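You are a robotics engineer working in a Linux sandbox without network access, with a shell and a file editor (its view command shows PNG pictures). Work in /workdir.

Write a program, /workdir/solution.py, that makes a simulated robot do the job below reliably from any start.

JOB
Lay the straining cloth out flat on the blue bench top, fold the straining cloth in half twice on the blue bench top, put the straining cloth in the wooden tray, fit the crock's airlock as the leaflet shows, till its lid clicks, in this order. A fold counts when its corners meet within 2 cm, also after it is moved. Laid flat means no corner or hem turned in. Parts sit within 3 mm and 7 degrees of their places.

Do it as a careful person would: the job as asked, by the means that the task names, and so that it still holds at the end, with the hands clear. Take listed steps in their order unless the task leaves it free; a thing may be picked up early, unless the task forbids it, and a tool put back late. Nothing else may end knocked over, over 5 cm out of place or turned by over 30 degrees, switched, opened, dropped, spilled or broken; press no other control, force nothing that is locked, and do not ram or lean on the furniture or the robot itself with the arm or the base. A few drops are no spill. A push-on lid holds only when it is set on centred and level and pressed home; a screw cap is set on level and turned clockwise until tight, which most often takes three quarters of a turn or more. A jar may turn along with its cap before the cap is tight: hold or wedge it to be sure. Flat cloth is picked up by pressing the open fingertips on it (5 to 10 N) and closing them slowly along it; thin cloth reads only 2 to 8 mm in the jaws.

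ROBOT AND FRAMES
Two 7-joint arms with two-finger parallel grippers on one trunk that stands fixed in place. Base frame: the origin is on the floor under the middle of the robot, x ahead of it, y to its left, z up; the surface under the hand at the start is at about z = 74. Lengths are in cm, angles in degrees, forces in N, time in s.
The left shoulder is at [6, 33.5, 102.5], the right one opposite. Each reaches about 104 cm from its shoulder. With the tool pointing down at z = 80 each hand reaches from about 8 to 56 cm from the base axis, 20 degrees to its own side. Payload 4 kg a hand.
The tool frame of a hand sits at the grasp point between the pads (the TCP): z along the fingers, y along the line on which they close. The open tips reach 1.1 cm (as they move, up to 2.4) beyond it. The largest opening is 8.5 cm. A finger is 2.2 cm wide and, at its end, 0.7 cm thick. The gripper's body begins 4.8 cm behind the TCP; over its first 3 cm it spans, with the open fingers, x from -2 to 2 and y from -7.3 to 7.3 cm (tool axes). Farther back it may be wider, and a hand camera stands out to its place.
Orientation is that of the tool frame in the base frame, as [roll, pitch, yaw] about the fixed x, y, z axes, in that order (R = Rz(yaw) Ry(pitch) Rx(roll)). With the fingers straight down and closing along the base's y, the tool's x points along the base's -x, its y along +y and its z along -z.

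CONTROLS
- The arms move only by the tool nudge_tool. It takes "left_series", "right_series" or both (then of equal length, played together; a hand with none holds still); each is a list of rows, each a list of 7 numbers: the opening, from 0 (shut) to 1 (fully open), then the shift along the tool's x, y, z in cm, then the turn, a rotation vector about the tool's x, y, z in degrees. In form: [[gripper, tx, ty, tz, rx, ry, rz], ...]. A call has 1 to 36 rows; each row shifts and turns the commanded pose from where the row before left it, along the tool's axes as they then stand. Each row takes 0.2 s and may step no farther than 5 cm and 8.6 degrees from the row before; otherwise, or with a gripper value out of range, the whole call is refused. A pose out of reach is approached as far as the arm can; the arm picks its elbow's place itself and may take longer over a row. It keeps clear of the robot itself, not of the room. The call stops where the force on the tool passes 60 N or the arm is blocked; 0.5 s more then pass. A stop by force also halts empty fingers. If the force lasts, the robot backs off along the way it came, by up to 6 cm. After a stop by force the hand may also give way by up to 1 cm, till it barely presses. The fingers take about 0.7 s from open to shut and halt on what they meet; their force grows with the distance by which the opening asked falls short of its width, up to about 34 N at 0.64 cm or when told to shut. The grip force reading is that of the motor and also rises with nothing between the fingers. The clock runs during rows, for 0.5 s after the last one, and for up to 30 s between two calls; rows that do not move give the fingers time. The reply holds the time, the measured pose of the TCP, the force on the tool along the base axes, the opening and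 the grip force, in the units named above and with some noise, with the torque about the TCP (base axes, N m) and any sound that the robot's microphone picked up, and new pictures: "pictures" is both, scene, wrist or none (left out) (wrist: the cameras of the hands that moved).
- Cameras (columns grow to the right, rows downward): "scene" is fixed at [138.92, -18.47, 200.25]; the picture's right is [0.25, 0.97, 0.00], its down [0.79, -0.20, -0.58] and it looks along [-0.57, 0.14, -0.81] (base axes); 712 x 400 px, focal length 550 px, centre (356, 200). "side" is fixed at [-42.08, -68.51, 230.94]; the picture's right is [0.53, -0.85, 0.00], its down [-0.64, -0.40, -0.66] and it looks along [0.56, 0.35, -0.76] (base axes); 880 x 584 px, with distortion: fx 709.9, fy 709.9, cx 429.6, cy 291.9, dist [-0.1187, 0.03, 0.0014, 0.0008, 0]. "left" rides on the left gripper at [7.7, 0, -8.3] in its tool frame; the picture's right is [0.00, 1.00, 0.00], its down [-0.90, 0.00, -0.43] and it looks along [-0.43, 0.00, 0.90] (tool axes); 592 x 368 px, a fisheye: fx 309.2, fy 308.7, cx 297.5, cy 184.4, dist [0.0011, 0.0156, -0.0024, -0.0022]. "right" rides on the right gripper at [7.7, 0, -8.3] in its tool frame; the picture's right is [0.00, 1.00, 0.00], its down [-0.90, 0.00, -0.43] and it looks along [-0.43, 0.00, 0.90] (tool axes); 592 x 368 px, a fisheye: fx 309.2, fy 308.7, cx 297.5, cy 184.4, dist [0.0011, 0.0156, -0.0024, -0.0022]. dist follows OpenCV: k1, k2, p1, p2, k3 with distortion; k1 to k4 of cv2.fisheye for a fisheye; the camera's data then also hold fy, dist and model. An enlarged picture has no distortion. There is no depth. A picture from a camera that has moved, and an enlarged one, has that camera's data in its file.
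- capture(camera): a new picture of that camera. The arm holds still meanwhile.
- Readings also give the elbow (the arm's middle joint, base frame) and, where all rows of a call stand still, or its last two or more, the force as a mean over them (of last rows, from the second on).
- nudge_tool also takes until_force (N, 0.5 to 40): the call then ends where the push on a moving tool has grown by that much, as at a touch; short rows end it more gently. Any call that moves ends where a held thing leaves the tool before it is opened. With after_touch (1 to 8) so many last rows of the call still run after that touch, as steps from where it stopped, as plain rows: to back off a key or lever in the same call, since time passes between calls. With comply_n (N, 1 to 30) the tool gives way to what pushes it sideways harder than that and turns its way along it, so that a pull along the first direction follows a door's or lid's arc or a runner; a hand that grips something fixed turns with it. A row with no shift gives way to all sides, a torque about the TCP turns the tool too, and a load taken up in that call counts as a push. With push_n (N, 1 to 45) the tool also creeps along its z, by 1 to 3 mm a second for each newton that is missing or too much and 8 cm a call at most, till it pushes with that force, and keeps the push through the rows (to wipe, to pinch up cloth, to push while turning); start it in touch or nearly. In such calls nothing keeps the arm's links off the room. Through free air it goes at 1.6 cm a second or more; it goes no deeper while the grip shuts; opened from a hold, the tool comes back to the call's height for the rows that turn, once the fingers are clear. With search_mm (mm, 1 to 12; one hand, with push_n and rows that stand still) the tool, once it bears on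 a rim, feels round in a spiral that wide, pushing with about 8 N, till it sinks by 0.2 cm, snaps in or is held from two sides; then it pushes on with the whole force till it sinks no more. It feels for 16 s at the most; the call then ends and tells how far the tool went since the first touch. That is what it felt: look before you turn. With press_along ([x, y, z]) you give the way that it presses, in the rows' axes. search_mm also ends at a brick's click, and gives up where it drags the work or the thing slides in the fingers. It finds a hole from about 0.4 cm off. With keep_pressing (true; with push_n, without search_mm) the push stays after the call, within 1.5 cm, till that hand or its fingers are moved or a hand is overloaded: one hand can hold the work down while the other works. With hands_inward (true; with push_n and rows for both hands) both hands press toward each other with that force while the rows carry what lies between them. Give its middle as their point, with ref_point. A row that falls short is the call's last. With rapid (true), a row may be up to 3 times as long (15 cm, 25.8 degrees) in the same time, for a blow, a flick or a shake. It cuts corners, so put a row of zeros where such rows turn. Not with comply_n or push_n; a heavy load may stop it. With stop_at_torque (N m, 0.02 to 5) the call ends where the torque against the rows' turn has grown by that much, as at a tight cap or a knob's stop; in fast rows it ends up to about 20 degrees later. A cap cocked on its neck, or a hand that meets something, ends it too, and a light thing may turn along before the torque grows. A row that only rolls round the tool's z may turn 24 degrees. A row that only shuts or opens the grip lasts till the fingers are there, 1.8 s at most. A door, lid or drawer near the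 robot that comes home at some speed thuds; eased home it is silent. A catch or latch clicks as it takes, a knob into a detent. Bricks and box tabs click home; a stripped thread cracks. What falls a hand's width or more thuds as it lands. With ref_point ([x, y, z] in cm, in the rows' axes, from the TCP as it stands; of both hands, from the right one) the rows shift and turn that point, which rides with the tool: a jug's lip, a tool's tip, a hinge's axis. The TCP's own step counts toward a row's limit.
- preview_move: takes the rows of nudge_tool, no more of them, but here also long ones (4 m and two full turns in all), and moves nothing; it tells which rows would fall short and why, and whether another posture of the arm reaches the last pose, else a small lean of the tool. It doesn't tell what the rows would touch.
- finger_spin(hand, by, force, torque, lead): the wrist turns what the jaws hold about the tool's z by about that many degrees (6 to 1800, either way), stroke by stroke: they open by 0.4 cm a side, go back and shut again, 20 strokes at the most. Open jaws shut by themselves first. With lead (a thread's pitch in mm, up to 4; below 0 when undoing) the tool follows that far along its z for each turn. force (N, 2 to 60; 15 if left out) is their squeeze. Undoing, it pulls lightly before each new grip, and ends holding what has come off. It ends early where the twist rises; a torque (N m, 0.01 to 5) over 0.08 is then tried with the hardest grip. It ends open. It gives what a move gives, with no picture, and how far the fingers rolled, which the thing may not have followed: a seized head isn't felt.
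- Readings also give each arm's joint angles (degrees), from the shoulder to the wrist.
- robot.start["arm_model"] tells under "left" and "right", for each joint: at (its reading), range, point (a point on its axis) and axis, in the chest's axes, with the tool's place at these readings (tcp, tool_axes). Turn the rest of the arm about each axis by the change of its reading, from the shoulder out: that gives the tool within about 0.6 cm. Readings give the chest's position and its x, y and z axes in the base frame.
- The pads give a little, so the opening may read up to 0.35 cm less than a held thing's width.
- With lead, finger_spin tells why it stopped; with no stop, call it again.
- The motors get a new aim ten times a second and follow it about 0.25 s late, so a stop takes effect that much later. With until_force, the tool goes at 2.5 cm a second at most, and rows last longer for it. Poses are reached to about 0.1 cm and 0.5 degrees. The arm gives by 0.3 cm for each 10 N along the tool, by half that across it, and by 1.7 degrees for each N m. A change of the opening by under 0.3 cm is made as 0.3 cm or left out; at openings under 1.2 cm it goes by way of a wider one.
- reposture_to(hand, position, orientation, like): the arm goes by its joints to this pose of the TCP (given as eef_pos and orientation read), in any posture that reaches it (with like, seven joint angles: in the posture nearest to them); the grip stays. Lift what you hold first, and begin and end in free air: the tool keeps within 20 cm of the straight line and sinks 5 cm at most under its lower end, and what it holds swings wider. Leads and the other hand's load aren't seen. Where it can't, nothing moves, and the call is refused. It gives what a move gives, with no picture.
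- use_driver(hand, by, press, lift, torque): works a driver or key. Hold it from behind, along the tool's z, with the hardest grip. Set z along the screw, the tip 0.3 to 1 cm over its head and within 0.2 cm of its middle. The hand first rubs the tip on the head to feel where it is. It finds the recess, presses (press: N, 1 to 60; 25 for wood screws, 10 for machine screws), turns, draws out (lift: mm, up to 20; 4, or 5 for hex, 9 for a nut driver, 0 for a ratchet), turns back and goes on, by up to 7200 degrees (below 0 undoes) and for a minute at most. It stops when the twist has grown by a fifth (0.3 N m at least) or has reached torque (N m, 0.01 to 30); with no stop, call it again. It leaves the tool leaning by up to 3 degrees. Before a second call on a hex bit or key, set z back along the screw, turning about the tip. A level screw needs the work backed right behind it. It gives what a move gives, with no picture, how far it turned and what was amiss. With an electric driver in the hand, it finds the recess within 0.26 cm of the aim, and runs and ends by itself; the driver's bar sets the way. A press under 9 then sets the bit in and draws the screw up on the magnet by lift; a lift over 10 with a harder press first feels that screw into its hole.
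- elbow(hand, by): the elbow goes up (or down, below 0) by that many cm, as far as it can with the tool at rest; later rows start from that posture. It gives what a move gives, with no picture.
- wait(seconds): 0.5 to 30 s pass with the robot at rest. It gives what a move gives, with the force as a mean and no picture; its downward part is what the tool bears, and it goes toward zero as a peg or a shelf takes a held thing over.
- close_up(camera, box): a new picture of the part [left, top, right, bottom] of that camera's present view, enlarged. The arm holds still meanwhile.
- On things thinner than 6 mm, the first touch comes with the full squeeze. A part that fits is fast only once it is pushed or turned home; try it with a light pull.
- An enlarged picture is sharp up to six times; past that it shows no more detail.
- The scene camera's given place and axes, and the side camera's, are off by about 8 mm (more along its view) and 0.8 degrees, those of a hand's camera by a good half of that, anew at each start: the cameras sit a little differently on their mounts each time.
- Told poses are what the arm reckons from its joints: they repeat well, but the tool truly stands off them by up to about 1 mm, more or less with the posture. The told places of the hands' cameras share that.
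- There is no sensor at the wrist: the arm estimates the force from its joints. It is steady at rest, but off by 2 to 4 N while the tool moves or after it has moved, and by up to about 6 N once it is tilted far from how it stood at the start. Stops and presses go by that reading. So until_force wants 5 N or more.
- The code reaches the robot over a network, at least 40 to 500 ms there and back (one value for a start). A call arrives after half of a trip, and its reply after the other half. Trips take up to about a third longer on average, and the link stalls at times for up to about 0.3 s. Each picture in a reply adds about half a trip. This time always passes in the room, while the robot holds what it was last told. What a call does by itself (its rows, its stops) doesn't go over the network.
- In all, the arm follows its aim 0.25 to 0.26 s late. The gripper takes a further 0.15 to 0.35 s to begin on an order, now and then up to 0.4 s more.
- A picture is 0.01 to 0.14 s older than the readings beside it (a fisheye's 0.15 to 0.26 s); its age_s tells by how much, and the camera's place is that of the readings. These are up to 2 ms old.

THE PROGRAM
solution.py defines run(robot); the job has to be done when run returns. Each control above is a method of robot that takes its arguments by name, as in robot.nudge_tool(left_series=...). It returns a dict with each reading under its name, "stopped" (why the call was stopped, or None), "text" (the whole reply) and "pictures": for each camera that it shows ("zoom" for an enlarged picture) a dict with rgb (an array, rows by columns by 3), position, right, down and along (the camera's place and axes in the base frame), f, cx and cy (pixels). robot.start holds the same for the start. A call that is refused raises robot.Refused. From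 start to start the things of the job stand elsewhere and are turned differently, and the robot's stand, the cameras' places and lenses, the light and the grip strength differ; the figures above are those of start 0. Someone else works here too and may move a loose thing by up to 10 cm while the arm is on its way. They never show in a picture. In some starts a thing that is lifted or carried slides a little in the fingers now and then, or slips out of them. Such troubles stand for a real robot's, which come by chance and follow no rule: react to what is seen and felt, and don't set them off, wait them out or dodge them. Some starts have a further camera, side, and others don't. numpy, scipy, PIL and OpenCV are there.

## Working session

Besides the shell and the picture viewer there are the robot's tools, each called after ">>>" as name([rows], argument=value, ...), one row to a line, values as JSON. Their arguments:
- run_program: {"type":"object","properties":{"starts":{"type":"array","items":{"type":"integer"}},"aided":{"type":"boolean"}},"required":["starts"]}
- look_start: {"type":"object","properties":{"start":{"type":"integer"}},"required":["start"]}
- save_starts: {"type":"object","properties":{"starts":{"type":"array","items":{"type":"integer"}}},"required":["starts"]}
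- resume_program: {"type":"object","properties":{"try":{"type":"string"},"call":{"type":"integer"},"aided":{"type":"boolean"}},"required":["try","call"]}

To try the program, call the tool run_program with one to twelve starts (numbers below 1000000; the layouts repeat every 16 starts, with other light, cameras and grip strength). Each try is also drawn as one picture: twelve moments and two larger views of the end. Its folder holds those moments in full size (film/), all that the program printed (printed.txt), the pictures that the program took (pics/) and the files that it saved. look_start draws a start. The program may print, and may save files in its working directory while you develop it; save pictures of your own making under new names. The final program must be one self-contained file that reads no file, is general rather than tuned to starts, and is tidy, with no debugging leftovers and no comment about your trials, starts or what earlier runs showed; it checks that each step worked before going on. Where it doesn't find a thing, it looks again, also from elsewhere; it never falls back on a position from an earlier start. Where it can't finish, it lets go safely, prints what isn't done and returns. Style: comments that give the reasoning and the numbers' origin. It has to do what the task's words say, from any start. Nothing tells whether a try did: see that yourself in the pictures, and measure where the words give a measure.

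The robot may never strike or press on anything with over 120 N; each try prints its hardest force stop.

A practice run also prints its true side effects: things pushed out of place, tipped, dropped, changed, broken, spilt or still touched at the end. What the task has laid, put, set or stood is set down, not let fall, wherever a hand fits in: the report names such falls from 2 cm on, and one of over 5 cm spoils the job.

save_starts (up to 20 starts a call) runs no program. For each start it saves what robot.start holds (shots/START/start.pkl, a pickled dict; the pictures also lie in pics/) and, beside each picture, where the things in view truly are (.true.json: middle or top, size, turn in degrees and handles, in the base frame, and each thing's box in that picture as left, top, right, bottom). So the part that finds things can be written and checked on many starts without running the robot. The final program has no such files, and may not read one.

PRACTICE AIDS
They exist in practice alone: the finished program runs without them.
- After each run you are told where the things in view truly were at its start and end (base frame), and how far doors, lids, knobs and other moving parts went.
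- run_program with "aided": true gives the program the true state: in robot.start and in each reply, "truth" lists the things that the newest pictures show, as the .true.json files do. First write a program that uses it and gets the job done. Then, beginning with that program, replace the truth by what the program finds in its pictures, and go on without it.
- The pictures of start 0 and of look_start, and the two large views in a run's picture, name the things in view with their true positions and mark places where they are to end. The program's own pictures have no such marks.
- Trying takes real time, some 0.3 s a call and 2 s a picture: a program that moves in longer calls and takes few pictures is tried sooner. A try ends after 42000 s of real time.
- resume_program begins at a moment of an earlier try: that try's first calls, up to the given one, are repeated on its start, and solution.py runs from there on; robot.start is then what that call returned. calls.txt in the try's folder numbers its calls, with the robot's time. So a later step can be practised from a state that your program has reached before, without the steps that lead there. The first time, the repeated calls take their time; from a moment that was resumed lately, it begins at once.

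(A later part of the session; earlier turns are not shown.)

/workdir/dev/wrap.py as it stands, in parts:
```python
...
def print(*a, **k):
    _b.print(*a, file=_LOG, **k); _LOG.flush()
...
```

```bash
cd /workdir; sed -n 250,278p src/h_cloth.py; cat t27.py t28.py t32.py; ls runs | tail -15; cat mk.sh; python3 - <<'E'
import pickle,glob
r=pickle.load(open(sorted(glob.glob('/workdir/runs/020_start3/rec*.pkl'))[-3],'rb'))
print(r['truth'].get('straining cloth'))
E
```

```text
    # ---- taking hold and letting go

    def take_corners(self, outline, grip, see, meanwhile=None):
        """Take the near corners by their faces. Returns the outline at that time and where the fingertips belong."""
        arms = self.arms
        for _ in range(3):
            outline = self.at_edge(outline, grip.overhang, see)
            if meanwhile:
                meanwhile()
            tips = {hand: np.array([self.edge - BEFORE_EDGE, corner[1] - grip.bite * SIDE[hand]])
                    for hand, corner in zip(HANDS, outline.corners)}
            approach = self.both(lambda hand: face_approach(hand, tips[hand], grip.opening))
            arms.go(self.both(lambda hand: [arms.raised(hand, 98), approach[hand][0]]), 4.8, 1.5)
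            arms.lift_elbow('right', 25)
            arms.lift_elbow('left', 8)
            arms.go_warily(self.both(lambda hand: approach[hand][1:5]), 4.5)
            arms.go(self.both(lambda hand: approach[hand][5:]), 4.5, 0.35)
            wrists('beside')  #DEV
            stopped = arms.play(self.both(lambda hand: face_closing(hand, tips[hand], grip)), 1.5)
            if not stopped:
                arms.squeeze(HANDS)
            wrists('faced'); peek('faced')  #DEV
            if not stopped and len(self.holders()) == 2:
                return outline, self.both(lambda hand: tips[hand] - (0, grip.slack * SIDE[hand]))
            print('The fingers missed a corner.')
            arms.play(self.both(lambda hand: [Way(gap=grip.opening)] + approach[hand][::-1]), 3)
            outline = see(outline.size)
        raise Trouble('the corners could not be taken')
# max pairwise corner distance through the second fold and the tray step
import re,sys,ast,numpy as np
from scipy.spatial.distance import pdist
np.set_printoptions(precision=1,suppress=True,linewidth=220,sign=' ')
def tr(l):
    m=re.search(r'TRUE (\[\[.*?\]\])',l); return np.array(ast.literal_eval(m.group(1))) if m else None
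run=sys.argv[1]
for s in sys.argv[2:]:
    L=open('runs/%s_start%s/log.txt'%(run,s)).read().split('\n'); print('==',s); w=''; t=0; on=False
    for i,l in enumerate(L):
        if l.startswith('  #'):
            w=l; m=re.search(r' t([\d.]+) ',l); t=float(m.group(1)) if m else t
        C=tr(l)
        if C is None or not (l.startswith('PEEK') or l.startswith('     ')): continue
        ww=w.split()[-1]
        if not any(k in ww for k in ('fold','put_in_tray','check_in_tray','quarter_turn','take_corners','at_edge')) or 'face_pass' in ww: continue
        d=np.sort(pdist(C)); tag=l.split()[1] if l.startswith('PEEK') else 'seen'
        if d[0]>8 and tag!='seen': continue
        print('%5s t%3.0f %-6s %-34s'%(w.split()[0],t,tag,ww[-34:]),('max %.1f'%d[-1]) if d[-1]<8 else ('pairs %.1f %.1f'%tuple(d[:2])) if d[0]<8 else 'flat',str((C-(0,0,74)).round(1).tolist()).replace(' ',''))
# t28.py RUN cols W start:n[:kind] ...  -> montage of recorded pictures (true corners marked)
from dv import *
run,cols,W=sys.argv[1],int(sys.argv[2]),int(sys.argv[3]); ims=[];labs=[]
for a in sys.argv[4:]:
    s,n,*o=a.split(':'); s,n=int(s),int(n); n=min(m for m in range(n,n+30) if os.path.exists('runs/%s_start%d/rec%03d.pkl'%(run,s,m))); r=rec(run,s,n); k,d=next(iter(r['pictures'].items())); im=np.ascontiguousarray(d['rgb'][...,::-1])
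    t=r['truth'].get('straining cloth')
    if o and o[0]=='p':
        pic=pic_of(run,s,r,'right'); R=float(o[1]) if len(o)>1 else 22; P=Plan(pic,t['centre'],R,TOP+0.4,W/2/R); im=P.rgb.copy()
        for c in t['own_corners']:
            q=pic.on_level(np.array(c),TOP+0.4); cv2.circle(im,tuple(((q-P.origin)*W/2/R).astype(int)[::-1].tolist()),2,(0,255,0),-1)
        im=show(im)
    f=W/max(im.shape[:2]); ims.append(cv2.resize(im,None,fx=f,fy=f,interpolation=cv2.INTER_AREA if f<1 else cv2.INTER_CUBIC)); labs.append('%d:%d %s'%(s,n,r['where'][:28]))
mont(ims,cols,'v/a.png',1.0,labs)
from dv import *
import re
np.set_printoptions(precision=1,suppress=True,linewidth=250,sign=' ',floatmode='fixed')
run=sys.argv[1]
for s in map(int,sys.argv[2:]):
    L=open('runs/%s_start%d/log.txt'%(run,s)).read().split('\n'); P={}
    for i,l in enumerate(L):
        if l.startswith('PEEK') and 'face_pass' not in L[i-1] and 'TRUE' in l:
            n=int(L[i-1].split()[0][1:]); tag=l.split()[1]
            if tag in('faced','down','free','hung'): P[tag]=rec(run,s,n)
            if tag=='free' and 'faced' in P and 'down' in P:
                C={k:np.array(r['truth']['straining cloth']['own_corners']) for k,r in P.items()}
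                for h in HANDS:
                    a,b=pose_in(P['faced'],h),pose_in(P['down'],h); ta,tb=a.p+2.4*a.R[:,2],b.p+2.4*b.R[:,2]
                    held=np.flatnonzero(distance(C['faced'],ta)<4.6)
                    if not len(held): continue
                    f=b.R[:,2]; dip=math.degrees(math.atan2(-f[2],abs(f[1]))); ahead=math.degrees(math.asin(f[0]))
                    print(s,n,L[i-1].split()[-1][-6:],h[0],'tip',tb-(0,0,74),'dip %.0f ahead %.0f'%(dip,ahead),' '.join('%s>%s free%s'%(((C['faced'][k]-ta)@a.R)[[0,2]],(C['down'][k]-tb)@b.R,(C['free'][k]-np.r_[tb[:2],74])*(1,SIDE[h],1)) for k in held[:4]))
                P={}
017_start47
018_start3
019_start7
020_start0
020_start11
020_start12
020_start14
020_start2
020_start3
020_start4
020_start5
020_start51
020_start55
020_start7
020_start9
#!/bin/bash
# mk.sh dev [extra.py] | final
cd /workdir
if [ "$1" = final ]; then cat src/*.py | grep -v '#DEV$' > solution.py; else cat src/*.py dev/wrap.py $2 > solution.py; fi
python3 -m py_compile solution.py && wc -l solution.py; awk 'length>120{print FILENAME": "FNR}' src/*.py
{'name': 'straining cloth', 'centre': [72.9, -10.6, 75.1], 'corners': [[61.6, -4.6, 77.4], [64.4, -19.8, 76.2], [82.1, -18.2, 75.4], [81.0, -1.6, 74.9]], 'top_z': 77.4, 'own_corners': [[81.0, -1.6, 74.9], [79.6, -1.5, 75.4], [80.3, -1.7, 75.7], [80.9, -1.8, 74.7]], 'lies_open': 0.24}
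```

```bash
cd /workdir; python3 t27.py 020 3 11 5 0 4 14 51 55 12 9 2 | cut -c1-220; cat runs/020_start3/*.txt | grep -v '^ *#' | grep -i -A12 'cloth' | head -60 | cut -c1-400; ls runs/020_start3 | grep -v rec | head -40
```

```text
== 3
 #168 t340 down   peek<let_go_of_faces<fold          pairs 3.0 3.3 [[72.8,-2.2,3.4],[72.6,-33.9,2.7],[74.9,-34.6,0.4],[73.4,-0.5,1.0]]
 #170 t343 free   peek<let_go_of_faces<fold          pairs 0.6 2.0 [[74.1,-0.7,0.2],[73.6,-34.4,1.9],[74.9,-34.7,0.4],[73.6,-0.4,0.1]]
 #179 t371 slid   peek<slide<quarter_turn            pairs 0.3 1.8 [[41.2,-3.4,0.2],[74.6,-3.4,1.6],[74.7,-2.2,0.3],[41.0,-3.6,0.1]]
 #203 t410 faced  peek<take_corners<fold             pairs 0.4 1.8 [[36.4,-3.4,1.7],[69.7,-4.6,1.7],[69.9,-3.5,0.3],[36.1,-3.6,1.5]]
 #214 t423 down   peek<let_go_of_faces<fold          max 4.1 [[67.7,-4.5,3.8],[69.7,-4.7,1.6],[69.8,-3.7,0.4],[68.5,-5.0,4.0]]
 #216 t427 half   peek<let_go_of_faces<fold          max 4.2 [[67.6,-4.4,3.7],[69.4,-4.0,1.7],[69.6,-2.9,0.3],[68.4,-4.9,3.8]]
 #218 t430 free   peek<let_go_of_faces<fold          max 0.9 [[69.6,-2.7,0.7],[69.8,-3.6,0.5],[69.7,-2.9,0.3],[69.3,-3.0,0.9]]
 #227 t456 slid   peek<slide<quarter_turn            max 1.2 [[39.2,-4.9,0.6],[40.2,-4.6,0.4],[39.5,-4.8,0.2],[39.3,-5.3,0.7]]
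 #263 t528 faced  peek<take_corners<put_in_tray      max 1.1 [[34.6,-4.6,2.1],[35.6,-4.5,2.0],[34.9,-4.6,1.9],[34.6,-5.0,2.0]]
 #269 t537 hung   peek<draw_by_faces<put_in_tray     max 1.1 [[34.4,-3.6,16.4],[34.4,-3.1,15.5],[34.2,-3.6,16.3],[34.5,-4.0,16.2]]
 #271 t544 down   peek<let_go_of_faces<put_in_tray   max 1.1 [[78.3,-5.0,5.6],[77.5,-4.8,5.1],[78.3,-5.3,5.7],[78.5,-5.1,5.3]]
 #273 t547 half   peek<let_go_of_faces<put_in_tray   max 1.2 [[78.4,-4.7,5.6],[77.5,-4.5,5.0],[78.4,-5.0,5.6],[78.5,-4.8,5.3]]
 #275 t550 free   peek<let_go_of_faces<put_in_tray   max 1.5 [[81.0,-1.6,0.9],[79.6,-1.5,1.4],[80.3,-1.7,1.7],[80.9,-1.8,0.7]]
 #280 t558 seen   enlarged<check_in_tray<put_in_tray max 1.5 [[81.0,-1.6,0.9],[79.6,-1.5,1.4],[80.3,-1.7,1.7],[80.9,-1.8,0.7]]
== 11
 #108 t214 down   peek<let_go_of_faces<fold          pairs 3.3 3.6 [[69.1,-14.3,0.1],[68.4,-48.6,0.2],[66.8,-47.5,3.2],[68.4,-16.0,2.8]]
 #110 t216 free   peek<let_go_of_faces<fold          pairs 0.5 1.0 [[69.2,-14.2,0.1],[68.4,-48.7,0.1],[67.9,-48.9,0.2],[69.6,-14.9,0.7]]
 #120 t245 slid   peek<slide<quarter_turn            pairs 0.3 0.9 [[35.7,-14.2,0.1],[69.9,-15.0,0.1],[69.7,-14.9,0.3],[36.2,-13.7,0.7]]
 #145 t289 faced  peek<take_corners<fold             pairs 0.4 0.9 [[30.6,-14.3,1.2],[65.1,-14.1,0.1],[64.8,-14.1,0.3],[30.9,-13.6,1.6]]
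 #158 t307 down   peek<let_go_of_faces<fold          max 4.3 [[64.0,-16.4,3.3],[64.8,-14.1,0.1],[65.2,-14.3,0.2],[63.1,-15.6,3.7]]
 #160 t310 half   peek<let_go_of_faces<fold          max 4.2 [[63.9,-16.1,3.1],[64.9,-13.6,0.1],[65.2,-13.9,0.3],[63.1,-15.3,3.5]]
 #162 t313 free   peek<let_go_of_faces<fold          max 1.2 [[64.5,-14.5,0.7],[64.9,-13.6,0.1],[65.3,-13.8,0.2],[64.5,-13.7,0.3]]
 #171 t339 slid   peek<slide<quarter_turn            max 1.0 [[35.4,-16.2,0.7],[35.1,-15.6,0.1],[35.2,-15.3,0.2],[35.0,-16.1,0.3]]
 #204 t400 faced  peek<take_corners<put_in_tray      max 0.9 [[29.5,-16.8,2.0],[29.5,-16.2,1.9],[29.7,-15.9,2.1],[29.3,-16.5,2.0]]
 #211 t411 hung   peek<draw_by_faces<put_in_tray     max 0.8 [[29.4,-16.1,16.2],[29.1,-15.8,16.7],[29.3,-15.3,16.4],[29.3,-16.0,16.5]]
 #213 t418 down   peek<let_go_of_faces<put_in_tray   max 0.8 [[73.9,-17.1,4.9],[74.0,-17.3,5.5],[73.4,-16.8,5.4],[74.0,-17.2,5.3]]
 #215 t421 half   peek<let_go_of_faces<put_in_tray   max 0.8 [[74.1,-16.6,4.7],[74.2,-16.8,5.3],[73.6,-16.3,5.3],[74.2,-16.7,5.1]]
 #217 t425 free   peek<let_go_of_faces<put_in_tray   max 1.6 [[76.0,-13.2,0.6],[75.3,-13.6,1.3],[74.7,-12.9,1.5],[75.8,-13.0,1.3]]
 #223 t436 seen   enlarged<check_in_tray<put_in_tray max 1.6 [[76.0,-13.2,0.6],[75.3,-13.6,1.3],[74.7,-12.9,1.5],[75.8,-13.0,1.3]]
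== 5
 #152 t326 down   peek<let_go_of_faces<fold          pairs 3.7 3.9 [[68.9,-1.2,3.6],[70.3,0.0,0.2],[69.7,-38.9,0.1],[68.1,-37.8,3.2]]
 #154 t330 free   peek<let_go_of_faces<fold          pairs 0.6 0.7 [[70.3,-0.3,0.7],[70.4,0.0,0.1],[69.7,-38.9,0.1],[69.1,-39.0,0.3]]
 #164 t362 slid   peek<slide<quarter_turn            pairs 0.5 2.4 [[38.8,-2.9,0.5],[40.0,-0.9,0.2],[77.5,-0.8,0.1],[77.6,-1.2,0.3]]
 #194 t420 faced  peek<take_corners<fold             pairs 0.5 2.2 [[35.8,-2.8,0.9],[37.1,-1.3,1.8],[74.7,-1.0,0.1],[74.6,-1.4,0.3]]
 #206 t439 down   peek<let_go_of_faces<fold          max 4.6 [[73.2,-3.5,2.6],[71.9,-2.2,3.3],[75.0,-1.2,0.1],[74.9,-1.6,0.3]]
 #208 t442 half   peek<let_go_of_faces<fold          max 4.6 [[73.2,-3.5,2.6],[71.9,-2.2,3.3],[75.0,-1.2,0.1],[74.9,-1.5,0.3]]
 #210 t445 free   peek<let_go_of_faces<fold          max 2.4 [[73.4,-2.7,1.3],[74.2,-1.3,1.6],[74.9,-1.2,0.1],[74.9,-1.6,0.3]]
 #220 t476 slid   peek<slide<quarter_turn            max 2.1 [[40.7,-0.3,1.0],[39.4,1.0,1.1],[39.4,1.1,0.1],[39.8,1.1,0.3]]
 #256 t544 faced  peek<take_corners<put_in_tray      max 2.2 [[35.6,-0.5,1.5],[34.3,1.1,2.3],[34.5,1.0,1.9],[34.8,0.9,2.0]]
 #262 t555 hung   peek<draw_by_faces<put_in_tray     max 2.1 [[34.3,0.0,14.9],[34.5,1.2,16.6],[34.1,0.9,16.7],[34.3,1.1,16.2]]
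 #264 t561 down   peek<let_go_of_faces<put_in_tray   max 2.1 [[76.2,-0.9,3.8],[76.5,0.0,5.7],[76.9,-0.7,5.8],[76.4,-0.3,5.4]]
 #266 t565 half   peek<let_go_of_faces<put_in_tray   max 2.1 [[76.3,-0.5,3.6],[76.6,0.4,5.5],[77.0,-0.3,5.5],[76.5,0.1,5.2]]
 #268 t568 free   peek<let_go_of_faces<put_in_tray   max 2.0 [[78.0,1.2,0.8],[78.6,3.1,0.9],[78.2,2.7,1.5],[78.0,2.6,1.4]]
 #273 t578 seen   enlarged<check_in_tray<put_in_tray max 2.0 [[78.0,1.2,0.8],[78.6,3.1,0.9],[78.2,2.7,1.5],[78.0,2.6,1.4]]
== 0
 #151 t319 down   peek<let_go_of_faces<fold          pairs 3.5 4.0 [[69.3,-44.6,0.1],[67.8,-43.8,3.7],[68.3,-6.8,3.1],[69.7,-5.5,0.2]]
 #153 t323 free   peek<let_go_of_faces<fold          pairs 0.4 0.6 [[69.3,-44.6,0.1],[69.0,-44.8,0.2],[70.0,-6.0,0.5],[69.8,-5.5,0.2]]
 #163 t354 slid   peek<slide<quarter_turn            pairs 0.2 0.7 [[79.7,-8.1,0.1],[79.8,-8.2,0.3],[41.6,-8.4,0.8],[41.2,-8.5,0.2]]
 #187 t397 faced  peek<take_corners<fold             pairs 0.2 0.5 [[74.6,-9.1,0.1],[74.6,-9.2,0.3],[36.3,-9.0,1.5],[35.9,-9.2,1.4]]
 #199 t415 down   peek<let_go_of_faces<fold          max 4.6 [[74.5,-9.1,0.1],[74.5,-9.2,0.3],[72.0,-10.4,3.7],[72.9,-10.9,4.0]]
 #201 t418 half   peek<let_go_of_faces<fold          max 4.4 [[74.1,-8.4,0.1],[74.2,-8.5,1.1],[72.1,-10.0,3.6],[72.9,-10.5,3.8]]
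 #203 t422 free   peek<let_go_of_faces<fold          max 0.7 [[74.4,-8.3,0.1],[74.5,-8.4,0.2],[74.2,-8.4,0.4],[73.9,-8.4,0.6]]
 #213 t451 slid   peek<slide<quarter_turn            max 0.7 [[39.5,-8.5,0.1],[39.5,-8.3,0.2],[39.5,-8.6,0.4],[39.5,-8.9,0.6]]
 #247 t517 faced  peek<take_corners<put_in_tray      max 0.6 [[34.7,-8.6,2.0],[34.8,-8.5,2.1],[34.7,-8.8,2.1],[34.6,-9.1,2.1]]
 #253 t528 hung   peek<draw_by_faces<put_in_tray     max 0.6 [[34.2,-8.4,16.6],[34.3,-8.1,16.3],[34.4,-8.4,16.4],[34.4,-8.7,16.3]]
 #255 t535 down   peek<let_go_of_faces<put_in_tray   max 0.7 [[75.2,-10.1,5.9],[74.7,-9.7,5.6],[75.0,-9.8,5.5],[75.2,-9.9,5.4]]
 #257 t539 half   peek<let_go_of_faces<put_in_tray   max 0.7 [[75.4,-9.7,5.7],[74.9,-9.3,5.4],[75.1,-9.4,5.3],[75.3,-9.5,5.2]]
 #259 t543 free   peek<let_go_of_faces<put_in_tray   max 2.2 [[76.4,-6.5,2.3],[76.1,-6.4,2.2],[76.8,-6.5,1.7],[78.1,-6.9,1.3]]
 #264 t552 seen   enlarged<check_in_tray<put_in_tray max 2.2 [[76.4,-6.5,2.3],[76.1,-6.4,2.2],[76.8,-6.5,1.7],[78.1,-6.9,1.3]]
== 4
 #108 t205 down   peek<let_go_of_faces<fold          pairs 3.7 4.2 [[74.8,-0.6,0.1],[74.4,-35.0,0.5],[72.4,-33.7,3.3],[73.5,-1.5,4.0]]
 #110 t208 free   peek<let_go_of_faces<fold          pairs 0.6 0.9 [[74.9,-0.5,0.1],[74.6,-34.8,0.2],[74.4,-34.3,0.9],[74.8,0.1,0.1]]
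 #120 t236 slid   peek<slide<quarter_turn            pairs 0.5 0.7 [[40.8,0.8,0.1],[74.4,2.1,0.2],[73.9,1.9,0.7],[40.3,0.6,0.1]]
 #147 t279 faced  peek<take_corners<fold             pairs 0.5 0.8 [[36.5,0.2,1.6],[69.4,-0.2,0.2],[68.8,-0.3,0.7],[36.0,0.1,1.7]]
 #158 t293 down   peek<let_go_of_faces<fold          max 4.0 [[67.5,-0.9,3.8],[69.4,-0.3,0.3],[68.9,-0.5,1.1],[67.7,-0.9,3.8]]
 #160 t296 half   peek<let_go_of_faces<fold          max 4.0 [[67.5,-0.8,3.8],[69.4,-0.2,0.3],[69.0,-0.4,1.0],[67.7,-0.8,3.8]]
 #162 t299 free   peek<let_go_of_faces<fold          max 1.9 [[68.3,0.8,1.2],[69.5,-0.2,0.1],[69.1,-0.3,0.6],[69.0,0.6,1.1]]
 #171 t325 slid   peek<slide<quarter_turn            max 2.0 [[38.4,-0.4,1.1],[39.5,1.0,0.1],[39.6,0.6,0.5],[38.6,0.4,1.1]]
 #207 t390 faced  peek<take_corners<put_in_tray      max 2.1 [[34.0,-1.0,2.0],[35.6,0.3,2.1],[35.7,0.0,2.1],[34.5,-0.1,2.2]]
 #214 t402 hung   peek<draw_by_faces<put_in_tray     max 1.9 [[34.2,-0.2,16.5],[34.1,1.6,15.8],[34.2,1.4,15.4],[34.2,0.8,16.5]]
 #216 t408 down   peek<let_go_of_faces<put_in_tray   max 1.8 [[78.8,-1.1,5.2],[77.4,-0.3,5.6],[77.2,-0.2,5.1],[78.2,-0.5,5.7]]
 #218 t412 half   peek<let_go_of_faces<put_in_tray   max 1.8 [[79.0,-0.7,5.2],[77.6,0.2,5.6],[77.4,0.2,5.1],[78.4,-0.1,5.6]]
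 #220 t414 free   peek<let_go_of_faces<put_in_tray   max 2.6 [[81.5,2.6,0.5],[80.0,3.1,2.1],[79.6,3.2,2.1],[81.1,3.0,0.6]]
 #225 t423 seen   enlarged<check_in_tray<put_in_tray max 2.6 [[81.5,2.6,0.5],[80.0,3.1,2.1],[79.6,3.2,2.1],[81.1,3.0,0.6]]
== 14
 #158 t302 down   peek<let_go_of_faces<fold          pairs 3.8 4.2 [[73.6,-10.0,4.1],[74.1,-8.7,0.1],[73.9,-47.5,0.1],[72.5,-46.5,3.5]]
 #160 t305 free   peek<let_go_of_faces<fold          pairs 1.2 1.5 [[75.6,-9.0,0.1],[74.1,-8.8,0.1],[73.9,-47.6,0.1],[74.6,-47.6,1.1]]
 #170 t334 slid   peek<slide<quarter_turn            pairs 1.3 1.6 [[45.4,-12.0,0.1],[45.1,-13.3,0.1],[83.6,-12.1,0.2],[83.3,-10.7,0.9]]
 #199 t379 faced  peek<take_corners<fold             pairs 1.4 1.6 [[41.4,-12.5,1.6],[41.2,-13.7,1.0],[79.4,-13.5,0.2],[79.1,-12.1,0.9]]
 #211 t394 down   peek<let_go_of_faces<fold          max 4.4 [[76.5,-13.5,3.6],[77.5,-14.5,3.1],[79.2,-13.6,0.1],[79.2,-12.3,0.8]]
 #213 t397 half   peek<let_go_of_faces<fold          max 4.0 [[76.6,-13.0,3.3],[77.7,-14.0,2.8],[78.9,-13.4,0.1],[78.9,-12.0,0.6]]
 #215 t400 free   peek<let_go_of_faces<fold          max 2.3 [[79.5,-11.1,0.5],[78.8,-12.8,1.2],[79.1,-13.3,0.1],[79.3,-11.8,0.3]]
 #225 t427 slid   peek<slide<quarter_turn            max 2.4 [[43.9,-4.4,0.6],[45.4,-5.3,0.9],[46.1,-5.3,0.1],[44.6,-5.0,0.3]]
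 #262 t490 faced  peek<take_corners<put_in_tray      max 2.3 [[39.5,-4.3,2.2],[40.7,-5.2,2.0],[41.5,-5.3,1.6],[40.0,-5.0,1.8]]
 #268 t499 hung   peek<draw_by_faces<put_in_tray     max 2.2 [[39.0,-3.7,16.6],[39.1,-4.1,15.0],[38.9,-4.0,14.4],[38.9,-4.3,15.8]]
 #272 t507 down   peek<let_go_of_faces<put_in_tray   max 2.2 [[79.1,-5.1,5.9],[78.6,-5.2,4.4],[78.3,-5.5,3.9],[79.1,-5.6,5.0]]
 #274 t510 half   peek<let_go_of_faces<put_in_tray   max 2.1 [[79.4,-4.3,5.6],[78.9,-4.3,4.1],[78.5,-4.6,3.7],[79.4,-4.7,4.8]]
 #276 t513 free   peek<let_go_of_faces<put_in_tray   max 2.4 [[79.1,-2.1,5.3],[79.2,-2.1,3.7],[78.1,-2.7,3.2],[78.9,-2.7,4.5]]
 #282 t523 seen   enlarged<check_in_tray<put_in_tray max 2.6 [[80.4,-1.5,4.3],[79.6,-1.8,3.4],[78.4,-2.5,3.0],[79.6,-2.3,4.0]]
== 51
 #140 t255 down   peek<let_go_of_faces<fold          pairs 3.7 3.8 [[71.8,-1.2,3.5],[72.8,-33.5,3.1],[74.4,-35.0,0.1],[73.9,-0.5,0.4]]
 #142 t258 free   peek<let_go_of_faces<fold          pairs 0.4 0.6 [[73.7,-0.3,0.4],[74.4,-34.5,0.4],[74.4,-35.0,0.1],[73.9,-0.6,0.3]]
 #151 t284 slid   peek<slide<quarter_turn            pairs 0.5 0.5 [[40.4,-2.8,0.4],[74.0,-2.2,0.4],[74.4,-2.2,0.1],[40.8,-2.5,0.3]]
 #174 t323 faced  peek<take_corners<fold             pairs 0.3 0.5 [[35.9,-3.1,1.6],[69.2,-3.7,0.4],[69.6,-3.7,0.1],[36.2,-3.1,1.5]]
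 #185 t335 down   peek<let_go_of_faces<fold          max 4.3 [[67.4,-4.1,3.7],[69.3,-3.7,0.5],[69.7,-3.7,0.1],[67.4,-4.2,3.7]]
 #187 t337 half   peek<let_go_of_faces<fold          max 4.3 [[67.4,-4.0,3.7],[69.2,-3.6,0.5],[69.7,-3.6,0.1],[67.4,-4.1,3.6]]
 #189 t340 free   peek<let_go_of_faces<fold          max 3.5 [[67.6,-3.2,2.5],[69.4,-3.5,0.4],[69.8,-3.6,0.1],[67.6,-3.2,2.8]]
 #198 t365 slid   peek<slide<quarter_turn            max 3.2 [[39.0,-7.1,2.4],[39.1,-5.6,0.4],[39.1,-5.2,0.1],[38.6,-7.3,2.4]]
 #230 t421 faced  peek<take_corners<put_in_tray      max 2.1 [[33.9,-7.7,1.6],[34.7,-6.2,2.0],[34.7,-5.8,1.9],[33.6,-7.1,1.9]]
 #236 t429 hung   peek<draw_by_faces<put_in_tray     max 2.1 [[34.0,-6.5,16.3],[34.0,-4.6,15.9],[33.9,-4.4,16.2],[34.1,-5.9,16.7]]
 #238 t436 down   peek<let_go_of_faces<put_in_tray   max 1.9 [[79.1,-7.0,4.3],[77.8,-6.0,5.0],[77.8,-6.0,5.3],[79.0,-6.5,4.9]]
 #240 t438 half   peek<let_go_of_faces<put_in_tray   max 1.9 [[79.1,-6.7,4.2],[77.8,-5.7,4.8],[77.8,-5.7,5.1],[79.0,-6.2,4.8]]
 #242 t441 free   peek<let_go_of_faces<put_in_tray   max 2.9 [[80.7,-4.0,1.0],[79.4,-2.9,2.7],[79.4,-2.9,3.3],[80.5,-2.8,1.2]]
 #247 t449 seen   enlarged<check_in_tray<put_in_tray max 2.9 [[80.7,-4.0,1.0],[79.4,-2.9,2.7],[79.4,-2.9,3.3],[80.5,-2.8,1.2]]
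== 55
  #99 t182 down   peek<let_go_of_faces<fold          pairs 3.8 4.1 [[79.4,8.9,0.1],[79.7,-25.3,0.2],[77.5,-24.3,3.5],[78.3,7.5,3.5]]
 #101 t185 free   peek<let_go_of_faces<fold          pairs 0.8 1.0 [[79.3,8.9,0.1],[79.8,-25.3,0.2],[79.5,-25.3,1.2],[80.0,8.5,0.1]]
 #110 t211 slid   peek<slide<quarter_turn            pairs 0.3 0.5 [[47.6,7.4,0.1],[81.5,1.5,0.2],[81.4,1.4,0.5],[48.0,7.6,0.2]]
 #134 t249 faced  peek<take_corners<fold             pairs 0.4 0.4 [[40.8,7.4,1.4],[75.3,5.7,0.2],[75.3,5.6,0.6],[41.1,7.6,1.6]]
 #145 t261 down   peek<let_go_of_faces<fold          max 4.1 [[74.0,4.3,3.8],[74.9,5.8,0.2],[74.9,5.7,0.7],[73.2,4.8,3.8]]
 #147 t264 half   peek<let_go_of_faces<fold          max 4.1 [[73.9,4.4,3.8],[74.9,5.9,0.2],[74.8,5.8,0.6],[73.1,4.9,3.7]]
 #149 t267 free   peek<let_go_of_faces<fold          max 1.6 [[76.1,6.0,1.2],[74.9,5.9,0.1],[74.9,5.9,0.4],[75.7,6.5,1.0]]
 #158 t293 slid   peek<slide<quarter_turn            max 1.6 [[44.1,5.4,0.3],[44.6,3.9,0.1],[44.6,3.9,0.3],[44.0,5.4,0.2]]
 #190 t349 faced  peek<take_corners<put_in_tray      max 1.9 [[39.1,4.9,2.1],[39.7,3.4,1.2],[39.7,3.5,1.3],[39.2,5.0,2.0]]
 #196 t358 hung   peek<draw_by_faces<put_in_tray     max 1.8 [[39.3,5.2,16.6],[38.8,3.7,15.8],[38.9,3.9,15.6],[39.1,5.3,16.6]]
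 #198 t365 down   peek<let_go_of_faces<put_in_tray   max 1.8 [[83.1,4.1,5.5],[83.8,2.8,4.4],[83.6,3.0,4.2],[82.9,4.0,5.4]]
 #200 t368 half   peek<let_go_of_faces<put_in_tray   max 1.8 [[83.1,4.5,5.2],[83.9,3.2,4.2],[83.7,3.3,4.0],[83.0,4.3,5.2]]
 #202 t371 free   peek<let_go_of_faces<put_in_tray   max 3.2 [[86.0,7.4,0.5],[85.1,5.3,2.7],[85.2,5.6,2.3],[86.0,7.1,1.9]]
 #207 t382 seen   enlarged<check_in_tray<put_in_tray max 3.2 [[86.0,7.4,0.5],[85.1,5.3,2.7],[85.2,5.6,2.3],[86.1,7.1,2.1]]
== 12
 #146 t281 down   peek<let_go_of_faces<fold          pairs 3.2 3.8 [[75.9,-7.6,3.4],[76.1,-39.1,3.5],[77.1,-40.7,0.9],[77.7,-6.7,0.2]]
 #148 t284 free   peek<let_go_of_faces<fold          pairs 1.8 4.4 [[78.9,-7.6,0.9],[73.9,-40.2,2.4],[77.7,-41.0,0.3],[77.7,-6.4,0.2]]
 #158 t313 slid   peek<slide<quarter_turn            pairs 2.4 3.9 [[46.9,-6.8,0.4],[79.1,-11.0,1.7],[79.4,-7.4,0.3],[45.7,-8.9,0.2]]
 #184 t362 faced  peek<take_corners<fold             pairs 3.5 3.9 [[42.2,-6.6,2.0],[74.1,-10.9,1.7],[74.3,-7.2,0.4],[40.5,-9.4,0.9]]
 #196 t378 down   peek<let_go_of_faces<fold          max 5.2 [[71.9,-7.0,3.6],[73.9,-11.1,1.1],[74.0,-7.3,0.4],[73.5,-10.0,2.8]]
 #198 t381 half   peek<let_go_of_faces<fold          max 5.1 [[71.9,-6.8,3.6],[73.9,-10.8,1.1],[74.0,-7.0,0.3],[73.6,-9.9,2.7]]
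 #200 t384 free   peek<let_go_of_faces<fold          max 5.3 [[72.7,-5.6,0.1],[74.1,-10.7,0.4],[74.0,-7.0,0.3],[73.9,-8.6,0.8]]
 #209 t412 slid   peek<slide<quarter_turn            max 5.4 [[43.0,-11.2,0.1],[48.2,-9.8,0.4],[44.5,-10.0,0.2],[46.0,-10.1,0.7]]
 #244 t479 faced  peek<take_corners<put_in_tray      max 6.0 [[38.0,-11.0,1.2],[43.8,-9.7,1.8],[40.1,-9.7,2.1],[40.6,-11.0,1.8]]
 #250 t488 hung   peek<draw_by_faces<put_in_tray     max 5.9 [[38.7,-11.1,17.3],[39.3,-7.8,12.4],[39.2,-9.1,16.2],[39.4,-10.0,15.0]]
 #252 t495 down   peek<let_go_of_faces<put_in_tray   max 5.7 [[83.4,-12.5,6.2],[80.0,-10.0,2.4],[82.1,-11.0,5.7],[82.2,-11.1,4.2]]
 #254 t498 half   peek<let_go_of_faces<put_in_tray   max 5.7 [[83.5,-12.0,6.1],[80.0,-9.6,2.3],[82.2,-10.6,5.6],[82.3,-10.7,4.1]]
 #256 t502 free   peek<let_go_of_faces<put_in_tray   max 5.3 [[87.1,-8.4,2.7],[82.2,-8.0,0.8],[85.6,-8.7,1.4],[85.4,-8.4,0.5]]
 #262 t513 seen   enlarged<check_in_tray<put_in_tray max 5.3 [[87.1,-8.4,2.7],[82.2,-8.0,0.8],[85.6,-8.7,1.4],[85.4,-8.4,0.5]]
== 9
 #151 t328 down   peek<let_go_of_faces<fold          pairs 3.7 3.9 [[68.8,-5.1,2.7],[67.3,-2.9,0.1],[70.3,-42.0,0.2],[68.5,-41.2,3.6]]
 #153 t331 free   peek<let_go_of_faces<fold          pairs 0.7 2.7 [[69.7,-4.0,0.6],[67.3,-2.9,0.1],[70.3,-42.0,0.2],[69.9,-42.6,0.1]]
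 #163 t362 slid   peek<slide<quarter_turn            pairs 0.8 2.7 [[41.5,-7.7,0.4],[40.6,-10.2,0.1],[79.4,-7.3,0.2],[80.1,-7.7,0.1]]
 #188 t408 faced  peek<take_corners<fold             pairs 0.9 3.3 [[36.2,-8.2,1.4],[35.3,-10.9,-0.3],[73.9,-8.3,0.2],[74.6,-8.8,0.1]]
 #200 t427 down   peek<let_go_of_faces<fold          pairs 0.8 3.8 [[71.9,-9.8,3.3],[63.8,-22.1,1.1],[73.5,-8.2,0.2],[74.2,-8.6,0.1]]
 #202 t430 half   peek<let_go_of_faces<fold          pairs 0.7 3.8 [[71.9,-9.7,3.2],[63.8,-22.0,1.0],[73.4,-8.1,0.1],[74.0,-8.4,0.1]]
 #204 t434 free   peek<let_go_of_faces<fold          pairs 0.7 0.8 [[73.8,-8.6,0.7],[63.8,-22.0,1.0],[73.4,-8.1,0.1],[74.1,-8.4,0.1]]
 #213 t462 slid   peek<slide<quarter_turn            pairs 0.5 0.6 [[39.7,-8.7,0.4],[53.1,-18.6,1.0],[39.3,-9.0,0.1],[39.6,-8.3,0.1]]
 #246 t531 faced  peek<take_corners<put_in_tray      pairs 0.3 0.9 [[34.6,-8.5,2.1],[46.8,-19.4,1.0],[34.0,-9.0,1.7],[34.4,-8.3,2.0]]
 #252 t542 hung   peek<draw_by_faces<put_in_tray     pairs 0.2 1.1 [[34.5,-8.5,16.3],[39.6,-20.9,4.0],[34.2,-9.4,16.9],[34.4,-8.4,16.5]]
 #254 t549 down   peek<let_go_of_faces<put_in_tray   pairs 0.2 1.4 [[75.2,-9.7,5.3],[63.5,-21.9,0.5],[76.2,-10.7,5.3],[75.2,-9.8,5.5]]
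 #256 t552 half   peek<let_go_of_faces<put_in_tray   pairs 0.3 1.3 [[75.3,-9.3,5.0],[63.7,-21.8,0.5],[76.3,-10.4,5.0],[75.4,-9.5,5.2]]
 #258 t556 free   peek<let_go_of_faces<put_in_tray   pairs 0.7 1.4 [[76.9,-6.9,0.7],[63.7,-21.8,0.5],[78.4,-7.9,0.7],[78.3,-7.2,0.8]]
 #263 t566 seen   enlarged<check_in_tray<put_in_tray pairs 0.7 1.4 [[76.9,-6.9,0.7],[63.7,-21.8,0.5],[78.4,-7.9,0.7],[78.3,-7.2,0.8]]
== 2
 #118 t239 down   peek<let_go_of_faces<fold          pairs 3.1 4.1 [[68.5,-42.3,3.8],[70.0,-43.4,0.1],[70.0,-4.3,0.5],[69.2,-5.6,3.2]]
 #120 t242 free   peek<let_go_of_faces<fold          pairs 0.3 0.3 [[69.8,-43.6,0.2],[70.0,-43.4,0.1],[70.0,-4.4,0.4],[70.2,-4.6,0.4]]
 #130 t272 slid   peek<slide<quarter_turn            pairs 0.1 0.3 [[79.8,-5.3,0.3],[79.8,-5.1,0.1],[41.3,-6.8,0.2],[41.3,-6.8,0.3]]
 #157 t315 faced  peek<take_corners<fold             pairs 0.7 6.8 [[72.6,-6.4,0.3],[73.3,-6.5,0.1],[35.3,-7.1,1.1],[33.7,-13.4,-0.9]]
 #168 t331 down   peek<let_go_of_faces<fold          pairs 0.8 3.6 [[71.9,-6.3,0.3],[72.7,-6.3,0.1],[71.6,-8.5,3.1],[69.3,-22.8,0.3]]
 #170 t334 half   peek<let_go_of_faces<fold          pairs 0.8 3.6 [[71.9,-6.2,0.3],[72.7,-6.3,0.1],[71.5,-8.5,3.1],[69.4,-22.8,0.3]]
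 #172 t337 free   peek<let_go_of_faces<fold          pairs 0.9 0.9 [[71.8,-6.2,0.3],[72.7,-6.3,0.1],[72.7,-7.2,0.3],[69.4,-22.8,0.3]]
 #289 t572 down   peek<let_go_of_faces<fold          pairs 3.6 3.8 [[69.2,-43.3,0.1],[68.0,-42.3,3.3],[67.3,-5.0,2.9],[69.6,-3.9,0.1]]
 #291 t575 free   peek<let_go_of_faces<fold          pairs 0.5 1.7 [[69.4,-43.6,0.1],[68.9,-43.6,0.3],[68.9,-4.8,1.5],[69.6,-4.1,0.1]]
 #301 t606 slid   peek<slide<quarter_turn            pairs 0.5 1.8 [[80.3,-5.7,0.1],[80.2,-6.2,0.3],[41.8,-7.1,1.6],[41.3,-6.3,0.1]]
 #326 t648 faced  peek<take_corners<fold             pairs 0.5 0.6 [[74.8,-6.2,0.1],[74.7,-6.6,0.3],[35.8,-7.3,1.2],[35.7,-6.7,1.4]]
 #338 t664 down   peek<let_go_of_faces<fold          max 4.3 [[74.5,-6.2,0.1],[74.5,-6.6,0.3],[72.6,-7.9,3.1],[72.9,-7.8,3.8]]
 #340 t667 half   peek<let_go_of_faces<fold          max 4.4 [[74.6,-5.2,0.1],[74.5,-5.7,0.3],[72.8,-7.3,2.9],[73.0,-7.3,3.6]]
 #342 t670 free   peek<let_go_of_faces<fold          max 0.9 [[74.3,-5.4,0.1],[74.3,-5.8,0.3],[73.6,-5.8,0.4],[74.3,-5.6,0.9]]
CLOTH END 574.6 {'fit the cup', 'fit the ring', 'fit the bung', 'fit the float', 'fit the lid'} {'name': 'straining cloth', 'centre': [65.0, -39.3, 75.1], 'corners': [[53.5, -44.2, 76.2], [70.4, -50.0, 75.4], [76.2, -34.5, 74.6], [57.1, -29.1, 77.4]], 'top_z': 77.4, 'own_corners': [[76.2, -34.5, 74.6], [75.0, -33.7, 75.0], [75.5, -34.2, 75.3], [75.9, -34.5, 74.5]], 'lies_open': 0.25}
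Done.
END 577.5
c019.jpg
c032.jpg
c046.jpg
c053.jpg
c083.jpg
c097.jpg
c104.jpg
c132.jpg
c139.jpg
c174.jpg
c181.jpg
c188.jpg
c222.jpg
c229.jpg
c236.jpg
c280.jpg
calls.txt
film
film.png
log.txt
pics
printed.txt
solution.py
```

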